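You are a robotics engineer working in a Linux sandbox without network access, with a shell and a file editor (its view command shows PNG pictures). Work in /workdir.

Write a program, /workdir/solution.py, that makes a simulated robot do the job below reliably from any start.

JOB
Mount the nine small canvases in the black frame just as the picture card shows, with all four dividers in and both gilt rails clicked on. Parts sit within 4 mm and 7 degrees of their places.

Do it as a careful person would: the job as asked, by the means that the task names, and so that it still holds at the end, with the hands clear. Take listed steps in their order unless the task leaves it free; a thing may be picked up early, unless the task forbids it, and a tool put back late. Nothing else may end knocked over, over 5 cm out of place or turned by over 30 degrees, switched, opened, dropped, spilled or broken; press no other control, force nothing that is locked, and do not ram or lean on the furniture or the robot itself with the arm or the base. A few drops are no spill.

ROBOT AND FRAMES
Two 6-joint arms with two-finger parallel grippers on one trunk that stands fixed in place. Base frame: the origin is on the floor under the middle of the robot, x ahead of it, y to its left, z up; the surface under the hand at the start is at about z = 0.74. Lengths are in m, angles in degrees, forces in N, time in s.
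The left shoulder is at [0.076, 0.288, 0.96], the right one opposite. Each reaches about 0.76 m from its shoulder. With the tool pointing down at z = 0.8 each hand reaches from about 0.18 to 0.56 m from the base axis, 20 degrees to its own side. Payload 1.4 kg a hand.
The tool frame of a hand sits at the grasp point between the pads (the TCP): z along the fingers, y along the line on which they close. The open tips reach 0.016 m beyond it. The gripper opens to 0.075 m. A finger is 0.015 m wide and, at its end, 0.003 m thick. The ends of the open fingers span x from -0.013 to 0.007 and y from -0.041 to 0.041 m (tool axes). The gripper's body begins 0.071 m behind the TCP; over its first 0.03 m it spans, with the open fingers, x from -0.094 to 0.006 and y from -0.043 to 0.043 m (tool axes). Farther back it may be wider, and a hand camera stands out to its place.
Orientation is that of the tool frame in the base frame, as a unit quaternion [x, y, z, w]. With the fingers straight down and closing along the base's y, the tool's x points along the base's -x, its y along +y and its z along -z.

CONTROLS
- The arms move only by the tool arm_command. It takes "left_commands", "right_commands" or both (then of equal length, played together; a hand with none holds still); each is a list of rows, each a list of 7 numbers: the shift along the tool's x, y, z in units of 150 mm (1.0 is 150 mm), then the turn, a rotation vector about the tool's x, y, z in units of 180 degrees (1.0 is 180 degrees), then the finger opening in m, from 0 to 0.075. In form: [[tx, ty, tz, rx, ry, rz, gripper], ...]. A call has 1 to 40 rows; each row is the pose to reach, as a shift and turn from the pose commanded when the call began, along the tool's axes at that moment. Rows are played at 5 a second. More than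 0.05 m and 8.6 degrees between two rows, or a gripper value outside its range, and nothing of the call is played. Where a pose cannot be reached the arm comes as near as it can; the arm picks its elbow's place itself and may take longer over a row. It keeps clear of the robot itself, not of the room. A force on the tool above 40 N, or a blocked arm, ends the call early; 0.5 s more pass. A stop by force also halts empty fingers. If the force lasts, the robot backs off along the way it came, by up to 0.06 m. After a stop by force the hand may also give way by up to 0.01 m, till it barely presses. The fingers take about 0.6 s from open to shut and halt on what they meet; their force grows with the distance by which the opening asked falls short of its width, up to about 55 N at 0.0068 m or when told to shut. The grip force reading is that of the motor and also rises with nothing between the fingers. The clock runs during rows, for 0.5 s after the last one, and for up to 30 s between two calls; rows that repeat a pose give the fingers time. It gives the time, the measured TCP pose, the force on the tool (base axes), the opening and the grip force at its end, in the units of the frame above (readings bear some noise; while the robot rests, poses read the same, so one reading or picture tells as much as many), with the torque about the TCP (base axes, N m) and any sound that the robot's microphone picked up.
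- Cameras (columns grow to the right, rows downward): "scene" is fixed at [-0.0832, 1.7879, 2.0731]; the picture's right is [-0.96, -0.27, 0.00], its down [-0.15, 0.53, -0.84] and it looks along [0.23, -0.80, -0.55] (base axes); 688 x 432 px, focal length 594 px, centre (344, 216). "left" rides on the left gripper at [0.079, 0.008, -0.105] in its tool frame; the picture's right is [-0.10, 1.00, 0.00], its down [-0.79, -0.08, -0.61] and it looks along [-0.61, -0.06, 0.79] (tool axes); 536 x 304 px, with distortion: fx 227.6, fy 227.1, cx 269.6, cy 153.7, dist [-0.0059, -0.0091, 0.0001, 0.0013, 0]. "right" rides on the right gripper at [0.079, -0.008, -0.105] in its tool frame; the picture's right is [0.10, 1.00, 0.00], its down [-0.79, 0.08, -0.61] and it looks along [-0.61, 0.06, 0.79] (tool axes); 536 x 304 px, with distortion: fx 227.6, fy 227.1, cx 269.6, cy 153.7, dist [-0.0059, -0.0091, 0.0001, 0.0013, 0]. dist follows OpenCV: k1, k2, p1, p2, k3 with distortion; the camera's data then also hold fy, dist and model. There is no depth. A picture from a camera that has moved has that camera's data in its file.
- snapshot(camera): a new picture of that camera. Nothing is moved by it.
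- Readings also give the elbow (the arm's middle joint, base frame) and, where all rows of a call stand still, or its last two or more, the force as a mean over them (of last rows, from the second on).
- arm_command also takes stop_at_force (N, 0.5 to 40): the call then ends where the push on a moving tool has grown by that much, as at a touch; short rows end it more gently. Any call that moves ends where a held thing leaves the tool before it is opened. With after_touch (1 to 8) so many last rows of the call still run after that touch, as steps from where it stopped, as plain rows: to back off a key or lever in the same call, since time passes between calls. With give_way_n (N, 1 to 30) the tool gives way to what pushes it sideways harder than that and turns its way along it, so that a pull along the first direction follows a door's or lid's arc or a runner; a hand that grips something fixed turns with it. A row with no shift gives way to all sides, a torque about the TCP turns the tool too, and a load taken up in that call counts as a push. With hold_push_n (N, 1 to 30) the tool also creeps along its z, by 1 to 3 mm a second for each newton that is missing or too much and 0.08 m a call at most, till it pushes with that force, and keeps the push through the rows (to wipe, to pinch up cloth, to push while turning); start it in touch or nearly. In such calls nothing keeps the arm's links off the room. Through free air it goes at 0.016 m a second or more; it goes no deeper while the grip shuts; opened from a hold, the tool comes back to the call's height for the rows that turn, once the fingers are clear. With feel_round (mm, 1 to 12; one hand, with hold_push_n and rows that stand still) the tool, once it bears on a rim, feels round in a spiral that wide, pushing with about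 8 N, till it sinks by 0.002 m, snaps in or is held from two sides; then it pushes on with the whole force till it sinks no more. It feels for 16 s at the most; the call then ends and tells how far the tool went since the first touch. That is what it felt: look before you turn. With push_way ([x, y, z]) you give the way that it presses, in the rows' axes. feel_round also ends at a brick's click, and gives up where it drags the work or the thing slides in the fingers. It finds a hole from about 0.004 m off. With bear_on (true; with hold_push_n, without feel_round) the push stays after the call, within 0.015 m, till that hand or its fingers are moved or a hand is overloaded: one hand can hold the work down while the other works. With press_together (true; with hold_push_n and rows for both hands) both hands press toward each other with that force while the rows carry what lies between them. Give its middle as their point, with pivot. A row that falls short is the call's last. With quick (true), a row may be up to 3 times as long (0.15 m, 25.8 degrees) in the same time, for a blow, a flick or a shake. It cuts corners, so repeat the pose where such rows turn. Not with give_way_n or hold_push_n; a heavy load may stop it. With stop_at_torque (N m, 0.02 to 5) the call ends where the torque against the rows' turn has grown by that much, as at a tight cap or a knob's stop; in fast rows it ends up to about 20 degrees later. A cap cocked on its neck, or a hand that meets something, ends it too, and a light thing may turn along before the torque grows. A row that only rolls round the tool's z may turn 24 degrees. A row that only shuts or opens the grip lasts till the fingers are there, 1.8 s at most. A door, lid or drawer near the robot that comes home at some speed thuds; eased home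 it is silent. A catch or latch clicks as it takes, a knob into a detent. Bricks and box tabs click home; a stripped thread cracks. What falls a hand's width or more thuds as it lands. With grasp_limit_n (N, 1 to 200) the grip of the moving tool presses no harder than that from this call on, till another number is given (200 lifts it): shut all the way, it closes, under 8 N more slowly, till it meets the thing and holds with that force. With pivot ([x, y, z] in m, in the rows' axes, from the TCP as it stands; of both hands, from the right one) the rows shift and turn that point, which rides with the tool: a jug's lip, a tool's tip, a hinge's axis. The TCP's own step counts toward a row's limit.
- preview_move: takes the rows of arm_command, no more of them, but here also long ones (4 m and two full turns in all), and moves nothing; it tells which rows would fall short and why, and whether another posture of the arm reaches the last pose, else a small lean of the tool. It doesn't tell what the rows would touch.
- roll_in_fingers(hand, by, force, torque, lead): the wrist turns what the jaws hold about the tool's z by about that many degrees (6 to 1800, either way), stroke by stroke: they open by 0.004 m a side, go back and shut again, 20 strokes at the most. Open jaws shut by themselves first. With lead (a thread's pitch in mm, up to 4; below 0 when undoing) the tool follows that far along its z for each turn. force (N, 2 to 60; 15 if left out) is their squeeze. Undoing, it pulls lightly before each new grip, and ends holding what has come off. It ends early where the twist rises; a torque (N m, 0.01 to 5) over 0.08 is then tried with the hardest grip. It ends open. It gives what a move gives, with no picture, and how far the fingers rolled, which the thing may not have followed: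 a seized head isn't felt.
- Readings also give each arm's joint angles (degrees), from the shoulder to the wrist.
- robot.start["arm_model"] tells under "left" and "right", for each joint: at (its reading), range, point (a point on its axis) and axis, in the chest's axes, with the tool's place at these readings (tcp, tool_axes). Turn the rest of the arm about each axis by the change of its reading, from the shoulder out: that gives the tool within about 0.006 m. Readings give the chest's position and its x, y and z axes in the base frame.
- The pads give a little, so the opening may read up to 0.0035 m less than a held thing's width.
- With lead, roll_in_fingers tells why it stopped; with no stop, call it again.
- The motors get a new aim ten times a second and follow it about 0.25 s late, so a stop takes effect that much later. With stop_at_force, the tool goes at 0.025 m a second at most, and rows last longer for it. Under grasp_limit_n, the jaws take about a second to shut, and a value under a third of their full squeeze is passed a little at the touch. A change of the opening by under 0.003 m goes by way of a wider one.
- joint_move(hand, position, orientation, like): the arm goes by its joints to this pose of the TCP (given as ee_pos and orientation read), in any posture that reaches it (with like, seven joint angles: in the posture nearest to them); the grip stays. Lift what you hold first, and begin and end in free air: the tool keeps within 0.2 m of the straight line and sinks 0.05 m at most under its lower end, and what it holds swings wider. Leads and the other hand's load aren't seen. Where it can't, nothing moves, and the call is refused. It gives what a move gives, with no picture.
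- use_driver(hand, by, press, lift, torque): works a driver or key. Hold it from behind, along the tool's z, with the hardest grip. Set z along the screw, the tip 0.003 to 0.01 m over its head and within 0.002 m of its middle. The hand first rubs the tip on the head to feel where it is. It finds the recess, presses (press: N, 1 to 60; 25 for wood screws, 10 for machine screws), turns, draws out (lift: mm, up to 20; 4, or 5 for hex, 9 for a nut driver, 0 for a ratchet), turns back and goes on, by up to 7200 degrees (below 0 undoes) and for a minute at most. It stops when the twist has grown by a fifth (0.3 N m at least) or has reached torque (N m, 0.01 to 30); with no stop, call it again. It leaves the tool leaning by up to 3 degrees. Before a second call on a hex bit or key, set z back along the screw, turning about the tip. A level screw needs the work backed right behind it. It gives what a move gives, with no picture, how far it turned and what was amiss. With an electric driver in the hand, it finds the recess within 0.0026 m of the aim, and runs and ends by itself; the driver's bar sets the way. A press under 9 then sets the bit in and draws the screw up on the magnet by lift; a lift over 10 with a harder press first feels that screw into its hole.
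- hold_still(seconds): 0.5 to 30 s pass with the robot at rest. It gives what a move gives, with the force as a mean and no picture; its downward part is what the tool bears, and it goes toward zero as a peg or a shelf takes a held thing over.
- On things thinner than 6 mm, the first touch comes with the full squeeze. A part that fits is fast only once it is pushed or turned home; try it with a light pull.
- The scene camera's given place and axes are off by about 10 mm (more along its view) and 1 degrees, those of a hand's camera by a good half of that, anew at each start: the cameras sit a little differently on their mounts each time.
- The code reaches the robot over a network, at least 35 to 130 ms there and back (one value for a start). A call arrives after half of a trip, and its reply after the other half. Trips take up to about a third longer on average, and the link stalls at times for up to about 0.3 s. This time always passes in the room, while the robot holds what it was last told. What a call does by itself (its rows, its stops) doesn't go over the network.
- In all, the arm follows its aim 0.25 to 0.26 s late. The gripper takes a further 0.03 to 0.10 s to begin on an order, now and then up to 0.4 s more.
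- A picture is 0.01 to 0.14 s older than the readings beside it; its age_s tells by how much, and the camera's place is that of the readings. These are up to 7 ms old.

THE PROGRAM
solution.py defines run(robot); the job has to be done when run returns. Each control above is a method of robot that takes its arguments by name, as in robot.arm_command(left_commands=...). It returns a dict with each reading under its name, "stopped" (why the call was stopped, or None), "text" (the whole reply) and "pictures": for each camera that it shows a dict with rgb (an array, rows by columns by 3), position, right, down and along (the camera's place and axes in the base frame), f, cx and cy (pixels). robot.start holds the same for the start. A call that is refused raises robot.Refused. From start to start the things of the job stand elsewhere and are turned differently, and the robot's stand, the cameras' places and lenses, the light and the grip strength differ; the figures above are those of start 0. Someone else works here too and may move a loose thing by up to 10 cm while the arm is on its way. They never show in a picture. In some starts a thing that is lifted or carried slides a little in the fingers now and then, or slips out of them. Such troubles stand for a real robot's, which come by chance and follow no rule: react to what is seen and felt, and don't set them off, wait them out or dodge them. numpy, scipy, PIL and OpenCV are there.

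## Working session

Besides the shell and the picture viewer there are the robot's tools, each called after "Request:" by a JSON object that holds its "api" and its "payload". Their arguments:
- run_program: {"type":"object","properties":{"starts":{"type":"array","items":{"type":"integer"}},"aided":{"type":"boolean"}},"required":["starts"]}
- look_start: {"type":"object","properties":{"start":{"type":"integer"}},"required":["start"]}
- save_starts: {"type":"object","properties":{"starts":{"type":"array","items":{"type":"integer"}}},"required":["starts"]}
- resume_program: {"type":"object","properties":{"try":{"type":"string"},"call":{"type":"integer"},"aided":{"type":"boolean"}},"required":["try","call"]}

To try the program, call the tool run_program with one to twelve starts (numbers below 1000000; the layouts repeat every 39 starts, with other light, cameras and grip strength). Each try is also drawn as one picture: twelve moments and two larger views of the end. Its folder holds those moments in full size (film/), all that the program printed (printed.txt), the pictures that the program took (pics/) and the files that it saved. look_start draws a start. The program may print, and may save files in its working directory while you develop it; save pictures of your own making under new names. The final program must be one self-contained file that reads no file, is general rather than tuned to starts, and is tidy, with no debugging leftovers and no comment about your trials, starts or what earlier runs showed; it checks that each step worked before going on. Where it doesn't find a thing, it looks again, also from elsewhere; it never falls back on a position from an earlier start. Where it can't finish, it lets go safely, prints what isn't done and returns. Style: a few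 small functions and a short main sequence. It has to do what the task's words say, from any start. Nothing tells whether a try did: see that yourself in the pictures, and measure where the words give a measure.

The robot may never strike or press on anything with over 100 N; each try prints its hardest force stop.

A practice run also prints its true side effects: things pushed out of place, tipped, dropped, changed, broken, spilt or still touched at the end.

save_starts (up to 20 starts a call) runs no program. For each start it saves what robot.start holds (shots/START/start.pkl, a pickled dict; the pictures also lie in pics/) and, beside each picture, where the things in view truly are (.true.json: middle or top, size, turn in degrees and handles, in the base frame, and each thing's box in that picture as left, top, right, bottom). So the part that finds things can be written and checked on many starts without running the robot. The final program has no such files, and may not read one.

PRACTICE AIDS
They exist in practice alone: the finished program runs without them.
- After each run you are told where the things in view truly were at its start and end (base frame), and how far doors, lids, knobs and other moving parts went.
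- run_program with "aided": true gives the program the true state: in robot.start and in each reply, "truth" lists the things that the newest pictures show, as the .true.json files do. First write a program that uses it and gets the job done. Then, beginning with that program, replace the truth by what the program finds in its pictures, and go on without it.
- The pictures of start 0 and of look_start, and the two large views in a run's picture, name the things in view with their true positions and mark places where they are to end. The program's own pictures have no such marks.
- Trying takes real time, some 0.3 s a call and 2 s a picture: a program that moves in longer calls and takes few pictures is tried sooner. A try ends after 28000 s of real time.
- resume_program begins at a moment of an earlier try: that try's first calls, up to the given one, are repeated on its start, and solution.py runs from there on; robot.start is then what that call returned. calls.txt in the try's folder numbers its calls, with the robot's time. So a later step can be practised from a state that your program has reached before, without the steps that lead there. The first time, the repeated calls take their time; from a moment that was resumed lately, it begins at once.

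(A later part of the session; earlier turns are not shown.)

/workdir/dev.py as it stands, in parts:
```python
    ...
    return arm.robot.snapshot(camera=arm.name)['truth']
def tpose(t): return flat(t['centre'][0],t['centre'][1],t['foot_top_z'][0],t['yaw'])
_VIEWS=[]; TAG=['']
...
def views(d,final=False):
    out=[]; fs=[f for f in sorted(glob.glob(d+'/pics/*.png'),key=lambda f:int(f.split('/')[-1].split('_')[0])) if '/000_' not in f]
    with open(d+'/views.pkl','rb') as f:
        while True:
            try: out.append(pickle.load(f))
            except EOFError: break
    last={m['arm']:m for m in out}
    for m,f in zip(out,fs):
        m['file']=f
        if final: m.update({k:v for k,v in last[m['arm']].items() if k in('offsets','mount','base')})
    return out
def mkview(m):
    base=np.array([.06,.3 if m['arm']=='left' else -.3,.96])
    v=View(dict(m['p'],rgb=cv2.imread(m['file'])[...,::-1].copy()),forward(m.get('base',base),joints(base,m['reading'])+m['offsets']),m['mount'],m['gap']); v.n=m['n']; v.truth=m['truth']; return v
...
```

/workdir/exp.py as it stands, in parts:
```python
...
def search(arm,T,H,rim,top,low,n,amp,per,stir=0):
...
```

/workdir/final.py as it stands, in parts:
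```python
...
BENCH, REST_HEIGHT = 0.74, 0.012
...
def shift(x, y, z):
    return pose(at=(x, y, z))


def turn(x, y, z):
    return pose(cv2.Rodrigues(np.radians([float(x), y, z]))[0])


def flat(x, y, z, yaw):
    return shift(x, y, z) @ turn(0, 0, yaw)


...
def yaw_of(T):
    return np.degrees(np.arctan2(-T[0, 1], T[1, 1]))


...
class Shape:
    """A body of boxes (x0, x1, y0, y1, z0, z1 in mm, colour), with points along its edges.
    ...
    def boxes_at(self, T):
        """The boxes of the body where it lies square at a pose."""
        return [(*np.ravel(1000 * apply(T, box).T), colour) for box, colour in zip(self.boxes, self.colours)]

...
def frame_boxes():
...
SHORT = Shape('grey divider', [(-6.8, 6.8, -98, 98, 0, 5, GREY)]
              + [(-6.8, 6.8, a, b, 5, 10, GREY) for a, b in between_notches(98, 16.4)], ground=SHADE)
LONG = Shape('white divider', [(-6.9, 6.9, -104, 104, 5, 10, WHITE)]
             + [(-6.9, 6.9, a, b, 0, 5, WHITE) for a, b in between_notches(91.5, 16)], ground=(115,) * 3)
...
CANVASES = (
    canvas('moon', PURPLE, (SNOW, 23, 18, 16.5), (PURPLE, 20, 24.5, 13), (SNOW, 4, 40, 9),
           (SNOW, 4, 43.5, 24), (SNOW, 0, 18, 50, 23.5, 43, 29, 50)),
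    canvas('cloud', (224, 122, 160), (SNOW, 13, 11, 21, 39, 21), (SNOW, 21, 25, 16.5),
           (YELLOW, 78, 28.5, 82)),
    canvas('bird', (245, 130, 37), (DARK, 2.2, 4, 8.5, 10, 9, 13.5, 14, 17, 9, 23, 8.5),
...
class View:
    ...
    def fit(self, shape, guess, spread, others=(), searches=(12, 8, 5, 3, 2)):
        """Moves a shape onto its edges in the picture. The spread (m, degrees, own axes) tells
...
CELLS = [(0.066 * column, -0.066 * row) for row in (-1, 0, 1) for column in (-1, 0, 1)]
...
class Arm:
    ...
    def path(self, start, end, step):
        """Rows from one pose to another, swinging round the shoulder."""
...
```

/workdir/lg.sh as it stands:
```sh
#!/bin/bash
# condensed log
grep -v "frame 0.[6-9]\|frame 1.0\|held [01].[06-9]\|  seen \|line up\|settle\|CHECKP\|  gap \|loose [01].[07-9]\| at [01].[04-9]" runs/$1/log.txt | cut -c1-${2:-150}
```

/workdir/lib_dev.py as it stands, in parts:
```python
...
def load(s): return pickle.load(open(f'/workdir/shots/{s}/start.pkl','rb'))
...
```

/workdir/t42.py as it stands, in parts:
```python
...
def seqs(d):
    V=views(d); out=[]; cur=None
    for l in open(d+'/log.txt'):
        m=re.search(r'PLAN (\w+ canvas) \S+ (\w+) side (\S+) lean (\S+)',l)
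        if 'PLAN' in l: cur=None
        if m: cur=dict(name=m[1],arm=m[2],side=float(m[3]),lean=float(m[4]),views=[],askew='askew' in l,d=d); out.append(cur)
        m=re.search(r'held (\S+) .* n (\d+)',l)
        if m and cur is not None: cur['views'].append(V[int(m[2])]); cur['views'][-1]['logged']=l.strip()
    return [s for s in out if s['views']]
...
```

```bash
cd /workdir; for s in 9 21 28; do echo == $s; ./lg.sh 036_start$s 170 | grep -v "ends \[\|anchor\|found\|sits.*canvas \[[01].[6-9]\|calibrate" | head -120; done
```

```text
== 9
card [0.91 0.91 0.59 0.91 0.84 0.92 0.89 0.87 0.67] [-0.18  0.14  0.04 -0.01  0.07 -0.24  0.2  -0.13  0.67]
  rest 0.81 [485.18 195.59 739.1   -0.6    0.32 -90.45]
  glare 0
CLEAR [539.35 -97.07 740.    -0.    -0.   -96.79] [380.   -37.07 740.    -0.    -0.   -96.79] ['bird canvas', 'sun canvas', 'field canvas']
154 PLAN field canvas 0.0 right side 180 lean 0 [ 329. -206.  738.  168.] [ 308. -300.  740.  -97.] False 
   set down [ 1.66 -3.58 -0.32 -0.1  -0.03  0.05]
CLEAR [539.35 -97.07 740.    -0.    -0.   -96.79] [380.   -37.07 740.    -0.    -0.   -96.79] ['bird canvas', 'sun canvas']
182 PLAN bird canvas 0.0 right side 90 lean 0 [ 329. -124.  738. -113.] [ 280. -220.  740.  -97.] False 
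   set down [ 1.27 -1.69 -0.15 -0.15 -0.07  0.04]
CLEAR [539.35 -97.07 740.    -0.    -0.   -96.79] [380.   -37.07 740.    -0.    -0.   -96.79] ['sun canvas']
206 PLAN sun canvas 0.0 left side -0 lean 0 [328.  70. 737. -33.] [280. 180. 740.  -7.] False 
    held 0.49 [ 0.4  -0.41  0.55 -0.33 -1.22 -0.23] T(-1 4 1 tilt 0/1) n 49
   set down [-0.63  1.79  0.25  0.31 -0.22  0.32]
DRAW [539.35 -97.07 740.    -0.    -0.   -96.79] [380.   -37.07 740.    -0.    -0.   -96.79]
   slide 0.0 right [ 107.    -60.9    24.9  -127.28  127.28    0.  ]
262 PLAN grey divider 0.0 left side 90 lean 0 [485. 174. 751. -90.] [389.  -4. 746. -98.] True 
    dip 1.10 shown 1.00
   stroke 0 [ 6.21  2.02  2.56 -0.73 -0.24  0.32] [] TRUE(-3 6 z 0..11 yaw 0) n 59
   sits grey divider [0.72 0.88] [1. 0. 0. 0.] apart 1.21 off [-1.2  3.8 -0.5 -2.7 -3.3  9.1] TRUE(-2 7 z 0..11 yaw 0) n 61
372 PLAN grey divider 0.0 left side 90 lean 0 [391. -14. 749. -99.] [364. 380. 740. -69.] False askew
    held 0.34 [-1.03 -0.37 -0.02  0.   -0.04 -0.13] T(13 4 2 tilt 3/1) n 63
   set down [-0.96 -1.31  0.64  0.14 -0.04  0.19]
401 PLAN grey divider 0.0 left side 90 lean 0 [362. 380. 740. -69.] [391. -14. 747. -99.] True 
    dip 1.41 shown 1.00
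   stroke 0 [ 1.41 -0.81 -0.18 -0.37 -0.16 -0.15] [] TRUE(0 1 z 0..1 yaw 0) n 71
   sits grey divider [0.96 0.96] [1. 0. 0. 0.] apart 1.16 off [ 0.1  0.7 -0.  -0.1  0.8 -0.1] TRUE(0 1 z 0..0 yaw 0) n 73
468 PLAN grey divider 0.3 left side 90 lean 0 [486. 262. 751. -90.] [381. -77. 748. -99.] True 
    dip 1.16 shown 1.00
   stroke 0 [ 1.14 -0.44 -0.06 -0.72 -0.21 -0.11] [] TRUE(-1 1 z 0..1 yaw 0) n 79
   sits grey divider [0.94 0.97] [1. 0. 0. 0.] apart 0.95 off [-0.2  0.9  0.1 -0.1  0.7  0.1] TRUE(-1 1 z 0..0 yaw 0) n 81
517 PLAN white divider 0.0 left side 90 lean 0 [485. 130. 751. -90.] [355. -37. 748. 171.] True 
    dip 0.03 shown 1.00
   stroke 0 [ 0.17 -0.48 -0.41  0.95  0.03  0.04] [] TRUE(0 1 z 0..0 yaw 0) n 88
   sits white divider [0.67 0.85] [1. 0. 0. 0.] apart 1.18 off [-0.1  0.7 -0.3  0.3  0.2  0.5] TRUE(0 1 z 0..0 yaw 0) n 90
586 PLAN white divider 0.3 left side 90 lean 8 [485. 218. 751. -90.] [419. -44. 745. 171.] True 
    dip 0.01 shown 1.00
   stroke 0 [-0.47  0.18  1.02  1.29  0.25  0.01] [] TRUE(0 1 z 0..0 yaw 0) n 96
   sits white divider [0.67 0.8 ] [1. 0. 0. 0.] apart 1.19 off [-0.   0.6 -0.1 -0.1  0.7 -0. ] TRUE(-1 1 z 0..0 yaw 0) n 98
652 PLAN bird canvas 0.0 right side 90 lean 0 [ 278. -221.  740.  -97.] [ 442. -114.  746.  -99.] True 
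   stroke 0 [ 2.01 -0.41 -0.69  0.28  0.13  0.3 ] [] TRUE(0 1 z 0..1 yaw 1) n 105
702 PLAN field canvas 0.0 right side 90 lean 0 [ 304. -301.  740.  -97.] [312. -89. 745. -98.] True 
    loose 0.64 [ 0.65  0.53 -2.61 -0.18 -0.03  0.08] [ 0.49 -0.25 -0.09 -0.3 ] T(1 0 3 tilt 0/0) n 108
    held 0.55 [-0.23 -0.06  0.25 -0.17  0.25 -0.19] T(2 -4 1 tilt 0/0) n 111
    held 0.52 [-0.18 -0.09  0.25 -0.03  0.08  0.13] T(2 -3 1 tilt 0/0) n 112
    held 0.49 [-0.04 -0.02  0.02 -0.06  0.04 -0.1 ] T(2 -4 1 tilt 0/0) n 113
   stroke 0 [-0.63 -1.25 -1.19 -0.04 -0.34 -0.03] [] TRUE(1 -1 z 0..0 yaw 0) n 114
756 PLAN moon canvas 1.6 right side 90 lean 10 [ 305. -399.  736.  -62.] [460.  25. 747. -98.] True 
   stroke 0 [ 1.43  0.8  -0.32  0.92  0.09 -0.09] [] TRUE(-0 0 z 0..1 yaw 0) n 124
844 PLAN cloud canvas 0.5 right side 90 lean 10 [ 417. -352.  734.  -84.] [452. -42. 747. -98.] True 
    held 0.59 [ 0.13  0.48  0.04  0.02 -1.04  0.23] T(-2 -2 1 tilt 1/2) n 129
    held 0.57 [-0.1  -0.04 -0.07 -0.    0.22 -0.07] T(0 -4 0 tilt 1/1) n 132
   stroke 0 [ 0.16 -0.91 -0.89  0.38 -0.06  0.16] [] TRUE(1 -2 z 0..1 yaw 0) n 133
904 PLAN tree canvas 0.3 right side 180 lean 0 [ 534. -258.  735.   87.] [320. -25. 746. -98.] True 
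    loose 0.67 [-0.21  4.22  1.96 -0.02  0.18  0.62] [1.02 0.27 0.55 0.32] T(-3 1 3 tilt 0/0) n 136
    held 0.54 [-0.41  0.08  0.48  0.01  0.32  0.11] T(-4 -3 -1 tilt 0/1) n 140
    held 0.55 [ 0.04  0.02 -0.    0.06 -0.06  0.01] T(-4 -2 -0 tilt 0/1) n 141
    held 0.54 [ 0.01  0.03 -0.05  0.07  0.04  0.06] T(-4 -3 -1 tilt 0/1) n 142
   stroke 0 [ 0.27  0.91 -0.86 -0.29  0.87 -0.53] [] TRUE(1 -1 z 0..1 yaw 0) n 143
988 PLAN lake canvas 0.6 right side 180 lean 10 [ 504. -480.  736.  120.] [328.  42. 748. -98.] True 
   stroke 0 [-0.3   0.9  -1.25 -0.48  0.92 -0.48] [] TRUE(2 -2 z 0..1 yaw 0) n 153
1061 PLAN barn canvas 2.4 right side -90 lean 10 [ 539. -358.  735.   32.] [ 308. -460.  740.   52.] False 
   set down [-0.39  2.59 -1.66 -0.06 -0.03  0.17]
1088 PLAN barn canvas 0.0 right side 180 lean 0 [ 306. -459.  740.   52.] [376. -99. 747. -98.] True 
   stroke 0 [ 0.51  0.71 -1.29 -0.09 -0.04  0.11] [] TRUE(1 -1 z 0..1 yaw 0) n 164
1140 PLAN sun canvas 1.5 left side -0 lean 0 [280. 182. 740.  -6.] [384. -35. 746. -98.] True 
   stroke 0 [ 0.08 -1.99 -0.03  0.68  0.76  0.33] [] TRUE(-1 -2 z 1..2 yaw 0) n 173
1209 PLAN mountain canvas inf left side -0 lean 26 [ 706. -433.  735.   43.] [395.  21. 747. -99.] True 
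   fetch [ 705.85 -432.64  734.55    0.4    -0.04   42.96] 2.1 [ 0. 42. 95.  0.] 19.28569471239394 [0.35 0.34]
   fetch [ 701.5  -430.94  738.7    -0.76   -0.64   42.48] 2.1 [ 0. 42. 95.  0.] 20.029977871289333 [0.35 0.26]
1234 PLAN mountain canvas 5.7 right side -90 lean 30 [ 653. -421.  739.   42.] [ 308.  180.  740. -159.] False 
   set down [ 1.39 -0.48  1.87 -1.01  0.42  0.24]
1287 PLAN mountain canvas 0.1 left side 90 lean 0 [ 307.  180.  740. -158.] [395.  21. 747. -99.] True 
1303 PLAN mountain canvas 0.1 left side 90 lean 0 [ 308.  165.  739. -162.] [395.  21. 747. -99.] True 
   TEXT left left hand out of reach, approached as far as the arm can: row 4 (row 4: joint 4 at its end (1 is at the shoulder); short by 0.009 m and 1.0 degrees)
   TEXT left left hand out of reach, approached as far as the arm can: row 7 (row 7: joint 4 at its end (1 is at the shoulder); short by 0.005 m and 0.0 degrees)
   stroke 0 [ 2.54 -0.98 10.83 -0.45 -0.08 -0.04] [] TRUE(1 5 z 7..10 yaw 0) n 189
    held 0.49 [ 0.97  0.03  0.04 -0.01 -1.91 -0.2 ] T(9 5 -6 tilt 10/2) n 192
   TEXT left left hand out of reach, approached as far as the arm can: row 1 (row 1: joint 4 at its end (1 is at the shoulder); short by 0.004 m and 0.0 degrees)
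    frame 0.12 [-0.16 -1.86  0.13  0.72 -0.76  1.87]
    frame 0.37 [ -2.79  -8.03 -13.3   -0.25  -0.73   2.07]
   stroke 1 [-28.4   14.6   12.37  -0.53  -0.2   -0.15] [] TRUE(1 -8 z -1..17 yaw -2) n 194
    frame 0.13 [ 0.93 -2.96  2.64 -0.05  0.53  0.06]
    frame 0.23 [ -7.59  -1.1  -10.57   2.39  -1.63   5.2 ]
  frame again 0.58
   set down [-0.41 -2.   12.1  -0.61 -0.02  0.41]
1482 PLAN mountain canvas 0.0 left side -0 lean 0 [317. 180. 738. -67.] [378.  47. 747. -96.] True 
   stroke 0 [-0.13 -0.19 -0.89  0.14  0.1   0.01] [] TRUE(-1 -1 z 0..1 yaw 1) n 204
1539 PLAN gilt rail 0.0 left side -90 lean 0 [434. 328. 738.  86.] [383.  86. 755.  85.] True 
    held 0.47 [ 0.02  0.71 -0.03 -0.01 -0.01  0.24] T(1 4 1 tilt 1/1) n 211
    held 0.48 [ 0.01  0.15 -0.03 -0.   -0.03  0.16] T(2 3 0 tilt 1/0) n 212
    held 0.46 [ 0.03 -0.14 -0.03  0.   -0.03 -0.1 ] T(1 4 1 tilt 0/1) n 213
   TEXT left heard: snap
   stroke 0 [ 0.06  0.43  0.48 -0.99 -0.76 -0.3 ] ['snap'] TRUE(2 0 z 0..0 yaw 0) n 214
    opened ['snap']
   sits gilt rail [0.89 0.75] [1. 0. 0. 0.] apart 1.13 off [ 0.6 -1.  -0.6  0.3  0.  -1.2] TRUE(1 0 z 0..0 yaw 0) n 216
1612 PLAN gilt rail 0.7 left side -90 lean 8 [550. 389. 736. 100.] [ 361. -124.  757.   84.] True 
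   TEXT left heard: snap
   stroke 0 [ 0.44 -1.1   1.08 -1.39 -0.15 -0.57] ['snap', 'snap'] TRUE(-2 -0 z 0..0 yaw 0) n 224
    opened ['snap', 'snap']
   TEXT left heard: pop
   TEXT left heard: snap
   pressed 8 ['snap', 'snap', 'pop', 'snap'] [ 1.93  2.83 -3.08  0.64  0.09  0.11]
    frame 0.46 [-1.9   0.24 -1.75 -0.19  0.64  0.52]
   sits gilt rail [0.71 0.76] [1. 0. 0. 0.] apart 1.18 off [-0.5 -0.5 -0.8 -0.2  0.1 -0.1] TRUE(-2 -0 z 0..0 yaw 0) n 227
   sits field canvas [0.   0.84] [ 0.89 -0.12 -0.25 -0.11] apart 1.46 off [-0.3 -0.5 -1.2 -0.3 -0.1 -1.1] TRUE(-2 -2 z 0..0 yaw 0) n 229
   sits gilt rail [0.65 0.9 ] [1. 0. 0. 0.] apart -1.44 off [-0.2 -0.1  0.1 -8.4 -0.4 -5.4] TRUE(-2 -0 z 0..0 yaw 0) n 229
   sits gilt rail [0.65 0.79] [1. 0. 0. 0.] apart 1.23 off [-0.8 -1.6 -0.4 -0.4 -1.4  0.1] TRUE(-2 -0 z 0..0 yaw 0) n 233
   sits gilt rail [0.85 0.92] [1. 0. 0. 0.] apart -1.60 off [ 0.8 -1.4 -0.7  0.7 -0.4 -0.1] TRUE(1 0 z 0..0 yaw 0) n 229
END cpu 83 calls 751
== 21
card [0.9  0.94 0.53 0.93 0.86 0.9  0.9  0.91 0.66] [-0.18  0.21  0.06 -0.01  0.06 -0.03  0.22 -0.08  0.66]
  rest 0.76 [468.2  201.   738.06  -0.62   0.   -91.59]
  glare 0
CLEAR [494.13 -34.88 740.     0.     0.   -89.24] [380.   -34.88 740.     0.     0.   -89.24] ['sun canvas']
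119 PLAN sun canvas 0.0 left side 90 lean 0 [315. -21. 738. 178.] [308. 140. 740. -59.] False 
    held 0.47 [ 0.65  0.01 -0.74 -0.03  1.15  0.13] T(-8 5 0 tilt 1/2) n 38
   set down [-2.04 -0.33 -1.07  0.14 -0.05  0.11]
DRAW [494.13 -34.88 740.     0.     0.   -89.24] [380.   -34.88 740.     0.     0.   -89.24]
   slide 0.0 left [-107.    -60.9    24.9  -127.28  127.28    0.  ]
189 PLAN grey divider 0.7 left side 90 lean 0 [468. 179. 750. -92.] [388.  -8. 745. -89.] True 
    dip 1.00 shown 1.00
    at 0.35 [-0.09 -0.35 -0.14 -0.71  0.16 -0.03] T(-5 -1 5 tilt 0/1) n 42
   stroke 0 [ 1.51 -0.45 -0.8  -1.13 -0.24  0.05] [] TRUE(0 1 z 0..0 yaw 0) n 47
   sits grey divider [0.97 0.94] [1. 0. 0. 0.] apart 1.21 off [ 0.   0.6  0.1 -0.   0.6 -0.1] TRUE(0 1 z 0..0 yaw 0) n 49
243 PLAN grey divider 1.3 left side 90 lean 0 [470. 267. 750. -92.] [390. -71. 747. -89.] True 
    dip 0.97 shown 1.00
   stroke 0 [ 1.35  0.18 -0.68 -1.08 -0.03  0.56] [] TRUE(0 0 z 0..0 yaw 0) n 57
   sits grey divider [0.98 0.93] [1. 0. 0. 0.] apart 1.35 off [-0.1  0.2  0.  -0.   0.4 -0.1] TRUE(-1 0 z 0..0 yaw 0) n 59
315 PLAN white divider 0.4 left side 90 lean 0 [466. 135. 751. -92.] [ 357.  -37.  747. -179.] True 
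    dip 0.04 shown 1.00
   stroke 0 [-0.03 -0.08  0.16  1.32  0.71 -0.07] [] TRUE(0 0 z 0..0 yaw 0) n 66
   sits white divider [0.67 0.71] [1. 0. 0. 0.] apart 1.29 off [ 0.  -0.6 -0.1 -0.2 -0.6  0. ] TRUE(0 0 z 0..0 yaw 0) n 68
376 PLAN white divider 1.0 left side 90 lean 0 [469. 223. 750. -92.] [ 420.  -37.  746. -180.] True 
    dip 0.03 shown 1.00
   TEXT left stopped in row 8 (left hand): the held thing left the tool; the commanded pose is now the measured one
  TROUBLE the left arm is stopped: stopped in row 8 (left hand): the held thing left the tool; the commanded pose is now the measured one
411 PLAN white divider 0.0 left side -90 lean 0 [461. 184. 752.  78.] [421. -37. 745.   1.] True 
    dip 0.05 shown 1.00
   stroke 0 [-0.52 -0.04  1.91  1.21  0.7   0.06] [] TRUE(-1 -1 z 0..0 yaw 0) n 82
   sits white divider [0.67 0.68] [1. 0. 0. 0.] apart 1.10 off [ 0.3  0.8  0.8  0.   0.3 -0.1] TRUE(-0 -1 z 0..0 yaw 0) n 84
483 PLAN bird canvas 0.2 right side 180 lean 0 [ 312. -269.  737.   88.] [458. -99. 747. -89.] True 
   stroke 0 [ 1.77 -1.52 -0.03 -0.67 -0.04  0.27] [] TRUE(-2 2 z 0..1 yaw 0) n 90
   sits bird canvas [1.   0.92] [ 0.92 -0.03 -0.22 -0.05] apart 1.30 off [-0.5 -0.8 -0.3 -0.4 -0.6 -0.4] TRUE(-1 -1 z 0..0 yaw 0) n 92
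533 PLAN barn canvas 0.0 right side 90 lean 0 [ 338. -397.  736. -131.] [391. -97. 745. -89.] True 
   stroke 0 [ 1.72  0.45 -1.39  0.34  0.21  0.3 ] [] TRUE(0 1 z 0..1 yaw 0) n 100
621 PLAN lake canvas 0.0 right side 90 lean 0 [ 313. -507.  735. -143.] [323.  34. 747. -89.] True 
    held 0.59 [-0.89 -0.18  1.56  0.01  0.1   0.32] T(2 2 0 tilt 1/1) n 106
    held 0.45 [-0.06 -0.1   0.35  0.02 -0.22 -0.08] T(-0 2 -0 tilt 1/1) n 107
    held 0.45 [-0.2   0.06  0.44 -0.03 -0.11 -0.08] T(1 2 -1 tilt 1/1) n 108
   stroke 0 [ 2.03  0.95 -0.27  0.49 -0.36  0.06] [] TRUE(-0 1 z 0..1 yaw 0) n 109
675 PLAN cloud canvas 0.6 right side 180 lean 10 [ 419. -294.  736.  118.] [454. -31. 747. -88.] True 
    held 0.55 [ 0.64  0.08  0.01 -0.16 -0.98  0.35] T(-5 3 2 tilt 0/3) n 114
   stroke 0 [ 0.79 -0.34  0.69 -0.92  0.71 -0.25] [] TRUE(0 0 z 0..2 yaw -1) n 118
741 PLAN moon canvas 2.8 right side -0 lean 0 [ 425. -400.  738.   61.] [ 308. -460.  740.  -88.] False 
   set down [-0.38 -1.05 -1.    0.15 -0.31  0.38]
777 PLAN moon canvas 0.8 right side 90 lean 10 [ 307. -460.  740.  -88.] [452.  34. 746. -88.] True 
    held 0.56 [-0.26  0.18 -0.17 -0.06 -1.97  0.29] T(-0 2 0 tilt 1/2) n 127
   stroke 0 [ 0.7   1.22 -1.14  0.61 -0.1   0.18] [] TRUE(-1 -1 z 0..0 yaw 0) n 130
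836 PLAN mountain canvas 0.6 right side 90 lean 10 [ 541. -377.  738.   -7.] [386.  32. 747. -88.] True 
    held 0.41 [-0.16  0.2   0.06 -0.03 -0.16  0.21] T(-1 2 0 tilt 1/1) n 136
    held 0.58 [-6.73  0.73 -0.44 -0.05  9.24 -0.19] T(5 1 2 tilt 1/10) n 137
    held 0.24 [-1.78  0.5  -0.57 -0.01 -0.45 -0.16] T(5 1 2 tilt 8/0) n 138
    held 0.20 [ 0.21  0.1  -0.02  0.12 -0.33 -0.03] T(4 2 2 tilt 8/1) n 139
   stroke 0 [ 0.91  0.52  3.74  0.55 -0.18  0.05] [] TRUE(1 4 z 3..11 yaw 0) n 140
   sits mountain canvas [0.48 0.42] [ 0.73 -0.43 -0.23 -0.31] apart 1.44 off [0.  1.  1.  0.  0.6 1. ] TRUE(1 3 z 0..10 yaw 0) n 142
912 PLAN sun canvas 0.5 left side -0 lean 10 [307. 142. 740. -59.] [389. -35. 747. -88.] True 
    held 0.59 [ 0.83 -0.45 -1.24  0.18 -0.11 -0.28] T(-11 5 3 tilt 2/0) n 146
   stroke 0 [ 0.56  0.06 -0.78  0.5   0.72 -0.02] [] TRUE(-1 0 z 0..2 yaw 0) n 150
995 PLAN field canvas 1.7 right side 90 lean 10 [ 580. -221.  736. -117.] [ 322. -107.  747.  -88.] True 
    held 0.55 [-0.6  -0.03  0.47  0.01  0.04 -0.2 ] T(0 3 2 tilt 1/0) n 157
    held 0.57 [-0.03 -0.06  0.04 -0.13  0.02 -0.02] T(0 3 1 tilt 1/0) n 158
   stroke 0 [ 0.87 -0.64 -1.83  0.26 -0.22  0.19] [] TRUE(1 -0 z 0..0 yaw 0) n 159
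1060 PLAN tree canvas 4.7 right side 180 lean 30 [ 665. -343.  733. -171.] [323. -37. 746. -88.] True 
    loose 0.61 [ 4.3  -3.65  4.74  0.17  0.58  0.26] [0.98 0.37 0.56 0.41] T(0 -7 2 tilt 0/1) n 162
   stroke 0 [-0.84 -0.71  2.29 -0.26  0.52  0.03] [] TRUE(-2 2 z 0..1 yaw 1) n 169
1163 PLAN gilt rail 0.0 left side -90 lean 0 [383. 335. 736.  78.] [384.  73. 756.  92.] True 
   TEXT left stopped in row 7 (left hand): the held thing left the tool; the commanded pose is now the measured one
  TROUBLE the left arm is stopped: stopped in row 7 (left hand): the held thing left the tool; the commanded pose is now the measured one
    opened []
1213 PLAN gilt rail 0.0 left side -90 lean 0 [384. 324. 738.  80.] [384.  68. 755.  92.] True 
   TEXT left heard: snap
   stroke 0 [ 1.89 -0.02 -0.3  -0.93 -0.12 -0.3 ] ['snap'] TRUE(0 0 z 0..0 yaw 1) n 189
    opened ['snap']
   TEXT left heard: pop
   TEXT left heard: snap
   pressed 8 ['snap', 'pop', 'snap'] [ 1.78  2.17 -1.41  0.57  0.13 -0.09]
   sits gilt rail [0.82 0.93] [1. 0. 0. 0.] apart 1.22 off [ 0.4 -0.5 -0.6  0.1  0.5 -1.1] TRUE(1 1 z 0..0 yaw 0) n 192
1300 PLAN gilt rail 2.3 left side -90 lean 16 [561. 430. 738.  91.] [ 391. -144.  756.   92.] True 
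   TEXT left heard: snap
   stroke 0 [-0.9  -0.18  3.11 -1.16 -0.11 -0.36] ['snap', 'pop', 'snap', 'snap'] TRUE(-1 -0 z 0..0 yaw 0) n 200
    opened ['snap', 'snap']
   TEXT left heard: pop
   TEXT left heard: snap
   pressed 8 ['snap', 'pop', 'snap', 'snap', 'pop', 'snap'] [-4.47  0.27 -9.5   0.92 -0.82 -0.25]
   sits gilt rail [0.9  0.92] [1. 0. 0. 0.] apart 1.33 off [-0.7  0.8  0.9 -0.   0.4 -0.5] TRUE(-1 -0 z 0..0 yaw 0) n 203
   sits bird canvas [1.   0.65] [-2.4  -2.46 -2.13 -2.41] apart 1.58 off [-0.9  0.2 -1.4 -0.5 -0.4 -0.1] TRUE(-1 -0 z 0..0 yaw 0) n 205
   sits mountain canvas [0.52 0.61] [ 0.7  -0.18 -0.54 -0.5 ] apart 1.78 off [-2.1 -1.1  3.3  0.7 -2.9  5. ] TRUE(1 2 z 0..10 yaw 0) n 205
   sits mountain canvas [0.38 0.42] [ 0.75 -0.47 -0.25 -0.34] apart 1.46 off [-0.9  0.   0.9 -1.1 -0.3  0.9] TRUE(1 2 z 0..10 yaw 0) n 209
   sits gilt rail [0.55 0.82] [1. 0. 0. 0.] apart -1.78 off [ 1.1  0.1 -0.5  1.1  1.2 -1.4] TRUE(1 1 z 0..0 yaw 0) n 205
   sits gilt rail [0.5  0.89] [1. 0. 0. 0.] apart -1.57 off [ 2.5  1.   1.9 -1.8 -0.2 -1.5] TRUE(-1 -0 z 0..0 yaw 0) n 205
1430 PLAN mountain canvas 0.0 left side -0 lean 0 [385.  32. 750. -88.] [280. 140. 740.   2.] False askew
    loose 0.53 [ 1.96  2.37  1.59 -0.05  0.06 -0.16] [ 0.94 -0.98 -0.75 -0.89] T(-3 3 -0 tilt 13/1) n 210
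    held 0.28 [ 2.78  0.68 -0.47  0.07 -1.31 -1.03] T(-6 4 1 tilt 13/0) n 211
   set down [-0.63  1.01  3.05 -0.26  0.15  0.07]
1471 PLAN mountain canvas 0.0 left side -0 lean 0 [279. 141. 740.   2.] [385.  32. 748. -88.] True 
    frame 0.57 [-0.21 -1.29 -0.73 -0.01  0.29 -0.02]
   stroke 0 [ 0.83 -0.07 -0.46  0.26  0.33 -0.05] ['snap', 'pop', 'snap', 'snap', 'pop', 'snap'] TRUE(-0 -1 z 0..1 yaw 0) n 218
   sits gilt rail [0.75 0.68] [1. 0. 0. 0.] apart -1.79 off [ 0.7 -1.5 -0.7  1.4 -0.5 -0.8] TRUE(1 1 z 0..0 yaw 0) n 222
   sits gilt rail [0.93 0.9 ] [1. 0. 0. 0.] apart -1.99 off [-1.2 -0.9 -0.3 -0.7 -0.4 -0.5] TRUE(-1 -0 z 0..0 yaw 0) n 222
END cpu 86 calls 666
== 28
card [0.92 0.91 0.63 0.91 0.85 0.91 0.91 0.9  0.61] [-0.15  0.2   0.12 -0.02  0.04 -0.04  0.2  -0.12  0.61]
  rest 0.69 [528.87 257.74 735.33   0.56   0.65 -94.33]
  glare 0
CLEAR [569.26  26.31 740.    -0.    -0.   -93.18] [400.     6.31 740.    -0.    -0.   -93.18] ['sun canvas']
118 PLAN sun canvas 0.0 right side -0 lean 0 [376. -54. 738.  40.] [ 330. -380.  740.   -3.] False 
    loose 0.63 [ 2.   -1.02 -0.31 -0.12 -0.12 -0.19] [ 1.07 -0.08 -0.22 -0.45] T(-3 -11 2 tilt 0/0) n 36
    held 0.51 [ 0.3   0.51 -0.34 -0.06 -0.34  0.17] T(-3 -10 0 tilt 0/0) n 38
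   set down [-1.79  0.18 -0.14  0.06 -0.07  0.07]
DRAW [569.26  26.31 740.    -0.    -0.   -93.18] [400.     6.31 740.    -0.    -0.   -93.18]
   slide 1.1 left [ -60.9 -107.    24.9    0.   180.     0. ]
    frame 0.57 [-1.76  2.37  2.1  -0.36 -0.22  0.28]
183 PLAN grey divider 4.2 left side 90 lean 0 [527. 236. 747. -94.] [404.  40. 748. -93.] True 
    dip 1.32 shown 1.00
  TROUBLE the grey divider is not in the fingers
    frame 0.43 [ 3.21 -6.61  7.31 -1.75 -1.09 -0.97]
210 PLAN grey divider 0.1 left side -90 lean 0 [530. 319. 751.  86.] [405.  26. 746.  87.] True 
    dip 1.12 shown 1.00
   stroke 0 [ 1.01  0.07 -0.45 -0.96 -0.16  0.47] [] TRUE(0 -1 z 0..0 yaw 0) n 52
   sits grey divider [0.96 0.97] [1. 0. 0. 0.] apart 1.15 off [-0.3 -0.6  0.1  0.3 -0.6 -0.1] TRUE(0 -1 z 0..0 yaw -1) n 54
265 PLAN grey divider 0.3 left side -90 lean 0 [519. 234. 751.  85.] [401. -37. 747.  86.] True 
    dip 1.16 shown 1.00
   stroke 0 [ 1.49 -0.42 -0.97 -0.91 -0.09  0.27] [] TRUE(0 -1 z 0..0 yaw 1) n 63
   sits grey divider [0.93 0.96] [1. 0. 0. 0.] apart 1.10 off [-0.2 -0.6 -0.1  0.2 -0.5 -0.1] TRUE(0 -1 z 0..0 yaw 0) n 65
344 PLAN white divider 1.1 left side -90 lean 0 [522. 190. 750.  86.] [372.   2. 747.  -4.] True 
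    dip 0.05 shown 1.00
  TROUBLE the white divider is not in the fingers
370 PLAN white divider 0.0 left side -90 lean 0 [508. 190. 752.  86.] [372.   1. 747.  -4.] True 
    dip 0.03 shown 1.00
   stroke 0 [ 0.38 -0.01 -1.07  1.35  0.37  0.39] [] TRUE(-0 -0 z 0..0 yaw 0) n 78
   sits white divider [0.99 0.66] [1. 0. 0. 0.] apart 1.09 off [-0.  -0.1  0.2  0.2 -0.1 -0.4] TRUE(-0 -0 z 0..0 yaw 0) n 80
427 PLAN white divider 0.1 left side -90 lean 0 [521. 275. 752.  86.] [437.  -4. 746.  -4.] True 
    dip 0.01 shown 1.00
   stroke 0 [0.13 0.39 0.1  1.38 0.52 0.25] [] TRUE(0 -1 z 0..0 yaw -1) n 88
   sits white divider [0.88 0.69] [1. 0. 0. 0.] apart 1.32 off [ 0.1 -0.4  0.2 -0.1 -0.5 -0.2] TRUE(0 -0 z 0..0 yaw 0) n 90
498 PLAN sun canvas 0.9 right side 90 lean 0 [ 328. -380.  740.   -3.] [403.  -2. 746. -93.] True 
    loose 0.69 [ 0.62 -1.26 -0.96 -0.07  0.23 -0.05] [ 0.97 -0.72 -0.21  0.01] T(6 -7 1 tilt 0/0) n 91
    held 0.36 [ 0.45  0.62 -1.42  0.01  2.23  0.29] T(-7 -6 1 tilt 0/2) n 93
    frame 0.37 [ 2.9  -1.64 -0.33 -0.09  0.51  0.04]
    held 0.42 [-0.45 -0.06  0.09  0.04  1.07  0.06] T(5 -8 1 tilt 0/1) n 95
    held 0.42 [-0.17  0.14  0.19  0.05  0.27 -0.14] T(5 -10 1 tilt 1/0) n 96
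   stroke 0 [-0.19 -0.38  0.13  0.52  0.11  0.13] [] TRUE(1 -1 z 0..2 yaw 0) n 97
553 PLAN lake canvas 0.5 right side 180 lean 10 [ 354. -254.  736.  119.] [338.  82. 747. -93.] True 
   stroke 0 [ 2.34 -1.03 -2.01 -0.22  0.4  -0.38] [] TRUE(-1 1 z 0..0 yaw -1) n 107
614 PLAN field canvas 0.0 right side 90 lean 0 [ 413. -387.  736.  -69.] [332. -52. 746. -93.] True 
    held 0.58 [-0.34 -0.11  0.22 -0.12  0.49 -0.12] T(5 -10 1 tilt 1/1) n 113
   stroke 0 [-0.65 -0.98 -0.6   0.15 -0.21  0.07] [] TRUE(1 -2 z 0..1 yaw 0) n 117
680 PLAN cloud canvas 2.5 right side -0 lean 0 [ 464. -288.  737.   35.] [ 330. -300.  740.   -3.] False 
    held 0.52 [-0.3   0.37  0.46  0.06 -1.15  0.36] T(-0 -9 2 tilt 0/1) n 122
   set down [-1.48  0.01 -0.37  0.04 -0.21  0.22]
705 PLAN cloud canvas 0.5 right side 90 lean 10 [ 329. -300.  740.   -3.] [465.   7. 746. -93.] True 
    held 0.52 [ 0.41  0.45  0.43  0.1  -1.31 -0.07] T(-8 -5 0 tilt 0/3) n 125
   stroke 0 [ 2.25  0.9   0.35  0.73 -0.05  0.32] [] TRUE(-1 1 z 0..2 yaw 0) n 129
762 PLAN barn canvas 2.0 right side -0 lean 0 [ 505. -167.  735.   81.] [ 330. -380.  740.  -93.] False 
   set down [ 0.41 -2.34 -0.26 -0.07 -0.16 -0.  ]
792 PLAN barn canvas 0.0 right side 90 lean 0 [ 328. -380.  740.  -93.] [396. -56. 746. -93.] True 
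   stroke 0 [ 1.03  0.73 -1.8   0.54  0.03  0.11] [] TRUE(0 -1 z 0..0 yaw -1) n 141
848 PLAN bird canvas 0.5 right side 90 lean 10 [ 556. -385.  737.  -93.] [461. -61. 745. -94.] True 
   stroke 0 [ 2.52 -1.1  -3.23  0.42  0.01  0.17] [] TRUE(2 -1 z 0..1 yaw 0) n 151
914 PLAN tree canvas 2.1 right side 180 lean 20 [ 613. -299.  734.  146.] [333.  13. 747. -93.] True 
    held 0.57 [-0.1  -0.04  0.04  0.01  0.11 -0.  ] T(-10 -5 0 tilt 1/0) n 158
   stroke 0 [ 0.08 -0.61 -1.05 -0.23  0.45 -0.51] [] TRUE(0 1 z 0..0 yaw -1) n 160
976 PLAN moon canvas 5.6 right side -90 lean 30 [ 657. -190.  737.   90.] [330. 180. 740. 177.] False 
   set down [ 0.88 -0.78  1.97 -0.76  0.04  0.16]
1012 PLAN moon canvas 0.5 left side 90 lean 10 [329. 181. 740. 177.] [468.  73. 746. -93.] True 
   stroke 0 [ 0.07  0.51 -0.53  0.05  0.2   0.18] [] TRUE(-1 -0 z 0..0 yaw 0) n 172
1084 PLAN mountain canvas inf left side -0 lean 26 [ 754. -282.  735.  162.] [404.  64. 745. -93.] True 
   fetch [ 754.36 -281.57  734.59    0.06    0.21  161.8 ] 2.5500000000000003 [ 0. 51. 95.  0.] 17.474473471161296 [0.38 0.28]
   fetch [ 757.34 -280.5   736.76   -1.45    0.49  160.73] 2.5500000000000003 [ 0. 51. 95.  0.] 14.017852577964064 [0.39 0.23]
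1109 PLAN mountain canvas 7.7 right side 180 lean 40 [ 707. -281.  737.  161.] [358. 180. 740. -63.] False 
   set down [ 0.71 -0.24  1.16  0.55  0.35  0.2 ]
1139 PLAN mountain canvas 0.0 left side -0 lean 0 [358. 179. 740. -63.] [404.  64. 745. -93.] True 
    loose 0.69 [13.   -9.85 -2.39 -0.14 -0.31 -2.21] [ 1.19 -0.74 -0.57 -0.66] T(0 5 2 tilt 0/0) n 179
1154 PLAN mountain canvas 0.0 left side -0 lean 0 [355. 163. 738. -65.] [404.  64. 745. -93.] True 
    loose 0.65 [ 0.35 -0.64 -0.31 -0.16 -0.14 -0.25] [ 1.18 -0.76 -0.61 -0.72] T(0 6 3 tilt 0/1) n 180
    frame 0.59 [ 1.24 -2.85  1.27  0.24  0.17 -0.08]
    frame 0.50 [ 0.23  0.83  0.3   0.23 -0.28  0.11]
    frame 0.51 [ 0.22  0.81  0.3   0.24 -0.27  0.11]
  frame again 0.45
  frame again 0.30
  frame again 0.42
  frame again 0.23
  frame again 0.75
   set down [-2.2   0.54 -1.41 -0.04 -0.15  0.14]
1219 PLAN mountain canvas 0.0 left side -0 lean 0 [384. 181. 740.  -3.] [402.  61. 746. -93.] True 
    frame 0.56 [-1.03  0.77  0.16 -0.07 -0.02  0.46]
    frame 0.53 [ 0.59 -0.7  -0.3   0.1  -0.1  -0.33]
    frame 0.53 [ 0.58 -0.7  -0.31  0.09 -0.09 -0.33]
  frame again 0.45
  frame again 0.32
  frame again 0.82
   set down [-0.11 -2.05 -1.8   0.03 -0.24 -0.16]
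1282 PLAN mountain canvas 0.5 left side -0 lean 10 [384. 180. 740. -93.] [404.  65. 747. -93.] True 
   stroke 0 [ 0.22  0.55 -1.15  0.52  0.34  0.1 ] [] TRUE(-0 1 z 0..1 yaw 0) n 204
1321 PLAN gilt rail 3.1 left side -90 lean 0 [534. 369. 736.  90.] [405. 105. 756.  87.] True 
   TEXT left heard: snap
   stroke 0 [ 1.57  0.19 -1.49 -0.65 -0.67 -0.1 ] ['snap'] TRUE(1 -0 z 0..0 yaw 0) n 214
    opened ['snap']
   TEXT left heard: pop
   TEXT left heard: snap
   pressed 8 ['snap', 'pop', 'snap'] [ 1.72  0.2  -2.31  0.81 -0.19  0.16]
   sits gilt rail [0.79 0.77] [1. 0. 0. 0.] apart 1.17 off [ 0.6 -0.6 -0.3 -0.1 -0.1 -0.7] TRUE(1 1 z 0..0 yaw 0) n 217
1395 PLAN gilt rail 1.3 left side -90 lean 8 [530. 465. 737.  88.] [ 393. -108.  759.   87.] True 
   TEXT left heard: snap
   stroke 0 [ 1.18 -0.58  0.6  -1.26  0.13 -0.42] ['snap', 'pop', 'snap', 'snap'] TRUE(-1 0 z 0..0 yaw 0) n 225
    opened ['snap', 'snap']
   sits gilt rail [0.94 0.7 ] [1. 0. 0. 0.] apart 0.80 off [-0.7 -0.6 -1.1 -0.8  0.7 -1.2] TRUE(-1 0 z 0..0 yaw 0) n 227
   sits moon canvas [0. 0.] [-3.49 -3.58 -3.78 -3.87] apart 1.47 off [ 0.  0. -0.  0. -0. -0.] TRUE(-1 -0 z 0..0 yaw 0) n 229
   sits lake canvas [1.  0.8] [ 0.96  0.13 -0.25  0.07] apart 1.48 off [2.3 0.8 0.5 2.  0.5 0.4] TRUE(1 1 z 0..0 yaw 0) n 229
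   sits gilt rail [0.9  0.79] [1. 0. 0. 0.] apart -1.42 off [ 0.6 -1.  -0.7  0.2 -0.5  0.1] TRUE(1 -0 z 0..0 yaw 0) n 229
   sits gilt rail [0.95 0.91] [1. 0. 0. 0.] apart -1.78 off [-1.2 -0.2 -0.5 -0.9  0.9 -0.8] TRUE(-1 0 z 0..0 yaw 0) n 229
END cpu 97 calls 679
```

```bash
cd /workdir; cat > t43.py <<'EOF'
# collect canvas check views with the frame fitted -> chk.pkl
exec(open('dev.py').read())
import sys
say=lambda *a:0
ORDER='moon cloud bird mountain sun barn lake tree field'.split()
out=[]
for d in sorted(sum([glob.glob('runs/'+a) for a in sys.argv[2:]],[])):
    if not os.path.exists(d+'/views.pkl'): continue
    V=views(d)
    for l in open(d+'/log.txt'):
        m=re.search(r'sits (\w+) canvas .* n (\d+)',l)
        if not m or not V[int(m[2])]['tag'].startswith('check '+m[1]): continue
        n=int(m[2]); item=dict(d=d,name=m[1],n=n,line=l.strip(),views=[])
        for k in (n-1,n):
            mv=V[k]; ts=mv['truth'] or []
            F=[t for t in ts if 'frame' in t['name']]; C=[t for t in ts if t['name']==m[1]+' canvas']
            if not F or not C: break
            F=tpose(F[0])@turn(0,0,0); F=flat(F[0,3],F[1,3],BENCH,yaw_of(F))
            bars=frame_boxes(); cs=[]
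            for sh,pls in ((SHORT,[flat(x,0,.006,0) for x in (-.033,.033)]),(LONG,[flat(0,y,.006,90) for y in (-.033,.033)])):
                for p in pls: bars+=sh.boxes_at(p)
            for t in ts:
                if t['name'].endswith('canvas') and t['name'].split()[0] in ORDER and np.linalg.norm(t['centre'][:2]-F[:2,3])<.11 and t['name']!=m[1]+' canvas':
                    i=ORDER.index(t['name'].split()[0]); cs+=CANVASES[i].boxes_at(flat(*CELLS[i],.006,0))
            i=ORDER.index(m[1]); place=flat(*CELLS[i],.006,0)
            full=Shape('frame',bars,0.004,loose=cs+CANVASES[i].boxes_at(place)); v=mkview(mv)
            T,q=v.fit(full,F,(.015,.015,.008,2,2,3),(),(24,20,14,10,6,4,2))
            if q<.55: break
            item['views'].append((mv,T,bars,cs)); item.update(i=i,top=(C[0]['foot_top_z'][1]-BENCH-.028)*1000,tilt=C[0]['tilt'])
        if len(item['views'])==2: out.append(item)
    print(d,len(out),flush=True)
pickle.dump(out,open(sys.argv[1],'wb'))
EOF
(python3 t43.py chk1.pkl '036*' > o1.txt 2>&1 & python3 t43.py chk2.pkl '033*' > o2.txt 2>&1; wait); tail -n 2 o1.txt o2.txt
cat > t44.py <<'EOF'
exec(open('dev.py').read())
import sys
say=lambda *a:0
for it in pickle.load(open(sys.argv[1],'rb')):
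    sh=CANVASES[it['i']]; place=flat(*CELLS[it['i']],.006,0); Q=[]
    for mv,T,bars,cs in it['views']:
        v=mkview(mv); body=Shape('frame',bars,0.004,loose=cs); seat=T@place
        hyp=[seat]+[seat@turn(0,0,a)@shift(-.022,0,0)@turn(0,-12,0)@shift(.025,0,0)@turn(0,0,-a) for a in (0,90,180,270)]+[seat@shift(0,0,.01)]
        Q.append([v.fit(sh,h,(0.003,0.003,0.0001,.05,.05,3),[(body,T)],(8,5,3,2))[1] for h in hyp])
    Q=np.array(Q); m=Q.mean(0)
    print('%.2f'%(m[0]-m[1:].max()),it['d'][5:],it['name'],it['n'],'top %.0f tilt %.0f'%(it['top'],it['tilt']),Q[:,0],m[1:])
EOF
(python3 t44.py chk1.pkl > o1.txt 2>&1 & python3 t44.py chk2.pkl > o2.txt 2>&1; wait); cat o1.txt o2.txt | wc -l; cat o1.txt o2.txt | sort -n | head -24
```

```text
==> o1.txt <==
runs/036_start8 97
runs/036_start9 106

==> o2.txt <==
runs/033_start6 96
runs/033_start8 96
202
-0.32 033_start11 moon 222 top 12 tilt 15 [0.43 0.23] [0.65 0.29 0.23 0.4  0.42]
-0.24 036_start21 mountain 142 top 10 tilt 13 [0.48 0.41] [0.38 0.69 0.28 0.18 0.32]
-0.11 036_start21 mountain 209 top 10 tilt 13 [0.35 0.43] [0.39 0.5  0.41 0.26 0.32]
-0.11 036_start26 mountain 154 top 11 tilt 14 [0.38 0.44] [0.41 0.53 0.36 0.34 0.4 ]
-0.04 033_start30 sun 97 top 0 tilt 0 [0.51 0.52] [0.31 0.36 0.39 0.56 0.28]
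0.01 033_start11 moon 160 top 12 tilt 15 [0.34 0.38] [0.35 0.31 0.26 0.31 0.3 ]
0.01 033_start11 sun 85 top 0 tilt 0 [0.64 0.62] [0.48 0.62 0.56 0.61 0.41]
0.01 033_start22 sun 108 top 0 tilt 0 [0.67 0.52] [0.48 0.46 0.44 0.59 0.32]
0.04 036_start27 sun 164 top 0 tilt 0 [0.67 0.63] [0.42 0.53 0.48 0.61 0.31]
0.07 036_start28 field 233 top 0 tilt 0 [0.92 0.42] [0.6  0.47 0.39 0.38 0.32]
0.08 033_start11 mountain 136 top 0 tilt 0 [0.33 0.79] [0.41 0.48 0.32 0.38 0.33]
0.11 036_start20 sun 164 top 0 tilt 0 [0.91 0.59] [0.37 0.43 0.41 0.64 0.36]
0.13 036_start16 sun 110 top 0 tilt 0 [0.67 0.62] [0.36 0.44 0.4  0.52 0.52]
0.15 033_start15 mountain 195 top 0 tilt 0 [0.68 0.71] [0.48 0.55 0.54 0.48 0.39]
0.15 033_start5 sun 142 top 0 tilt 0 [0.82 0.68] [0.39 0.6  0.57 0.4  0.28]
0.16 036_start10 sun 83 top 0 tilt 0 [0.67 0.52] [0.32 0.43 0.4  0.42 0.36]
0.16 036_start26 moon 260 top 0 tilt 0 [0.57 0.74] [0.39 0.32 0.5  0.45 0.34]
0.16 036_start9 sun 175 top 0 tilt 0 [0.64 0.7 ] [0.4  0.36 0.34 0.5  0.24]
0.17 033_start14 mountain 205 top 0 tilt 0 [0.79 0.76] [0.6  0.54 0.43 0.47 0.46]
0.17 036_start16 tree 141 top 0 tilt 0 [0.7  0.85] [0.51 0.61 0.51 0.52 0.51]
0.17 036_start25 field 154 top 0 tilt 0 [0.55 0.95] [0.43 0.55 0.58 0.36 0.36]
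0.17 036_start26 sun 132 top 0 tilt 0 [0.82 0.58] [0.43 0.48 0.53 0.51 0.23]
0.17 036_start8 sun 91 top 0 tilt 0 [0.8  0.54] [0.39 0.44 0.42 0.49 0.37]
0.18 036_start21 mountain 220 top 0 tilt 0 [0.55 0.73] [0.4  0.45 0.46 0.41 0.4 ]
```

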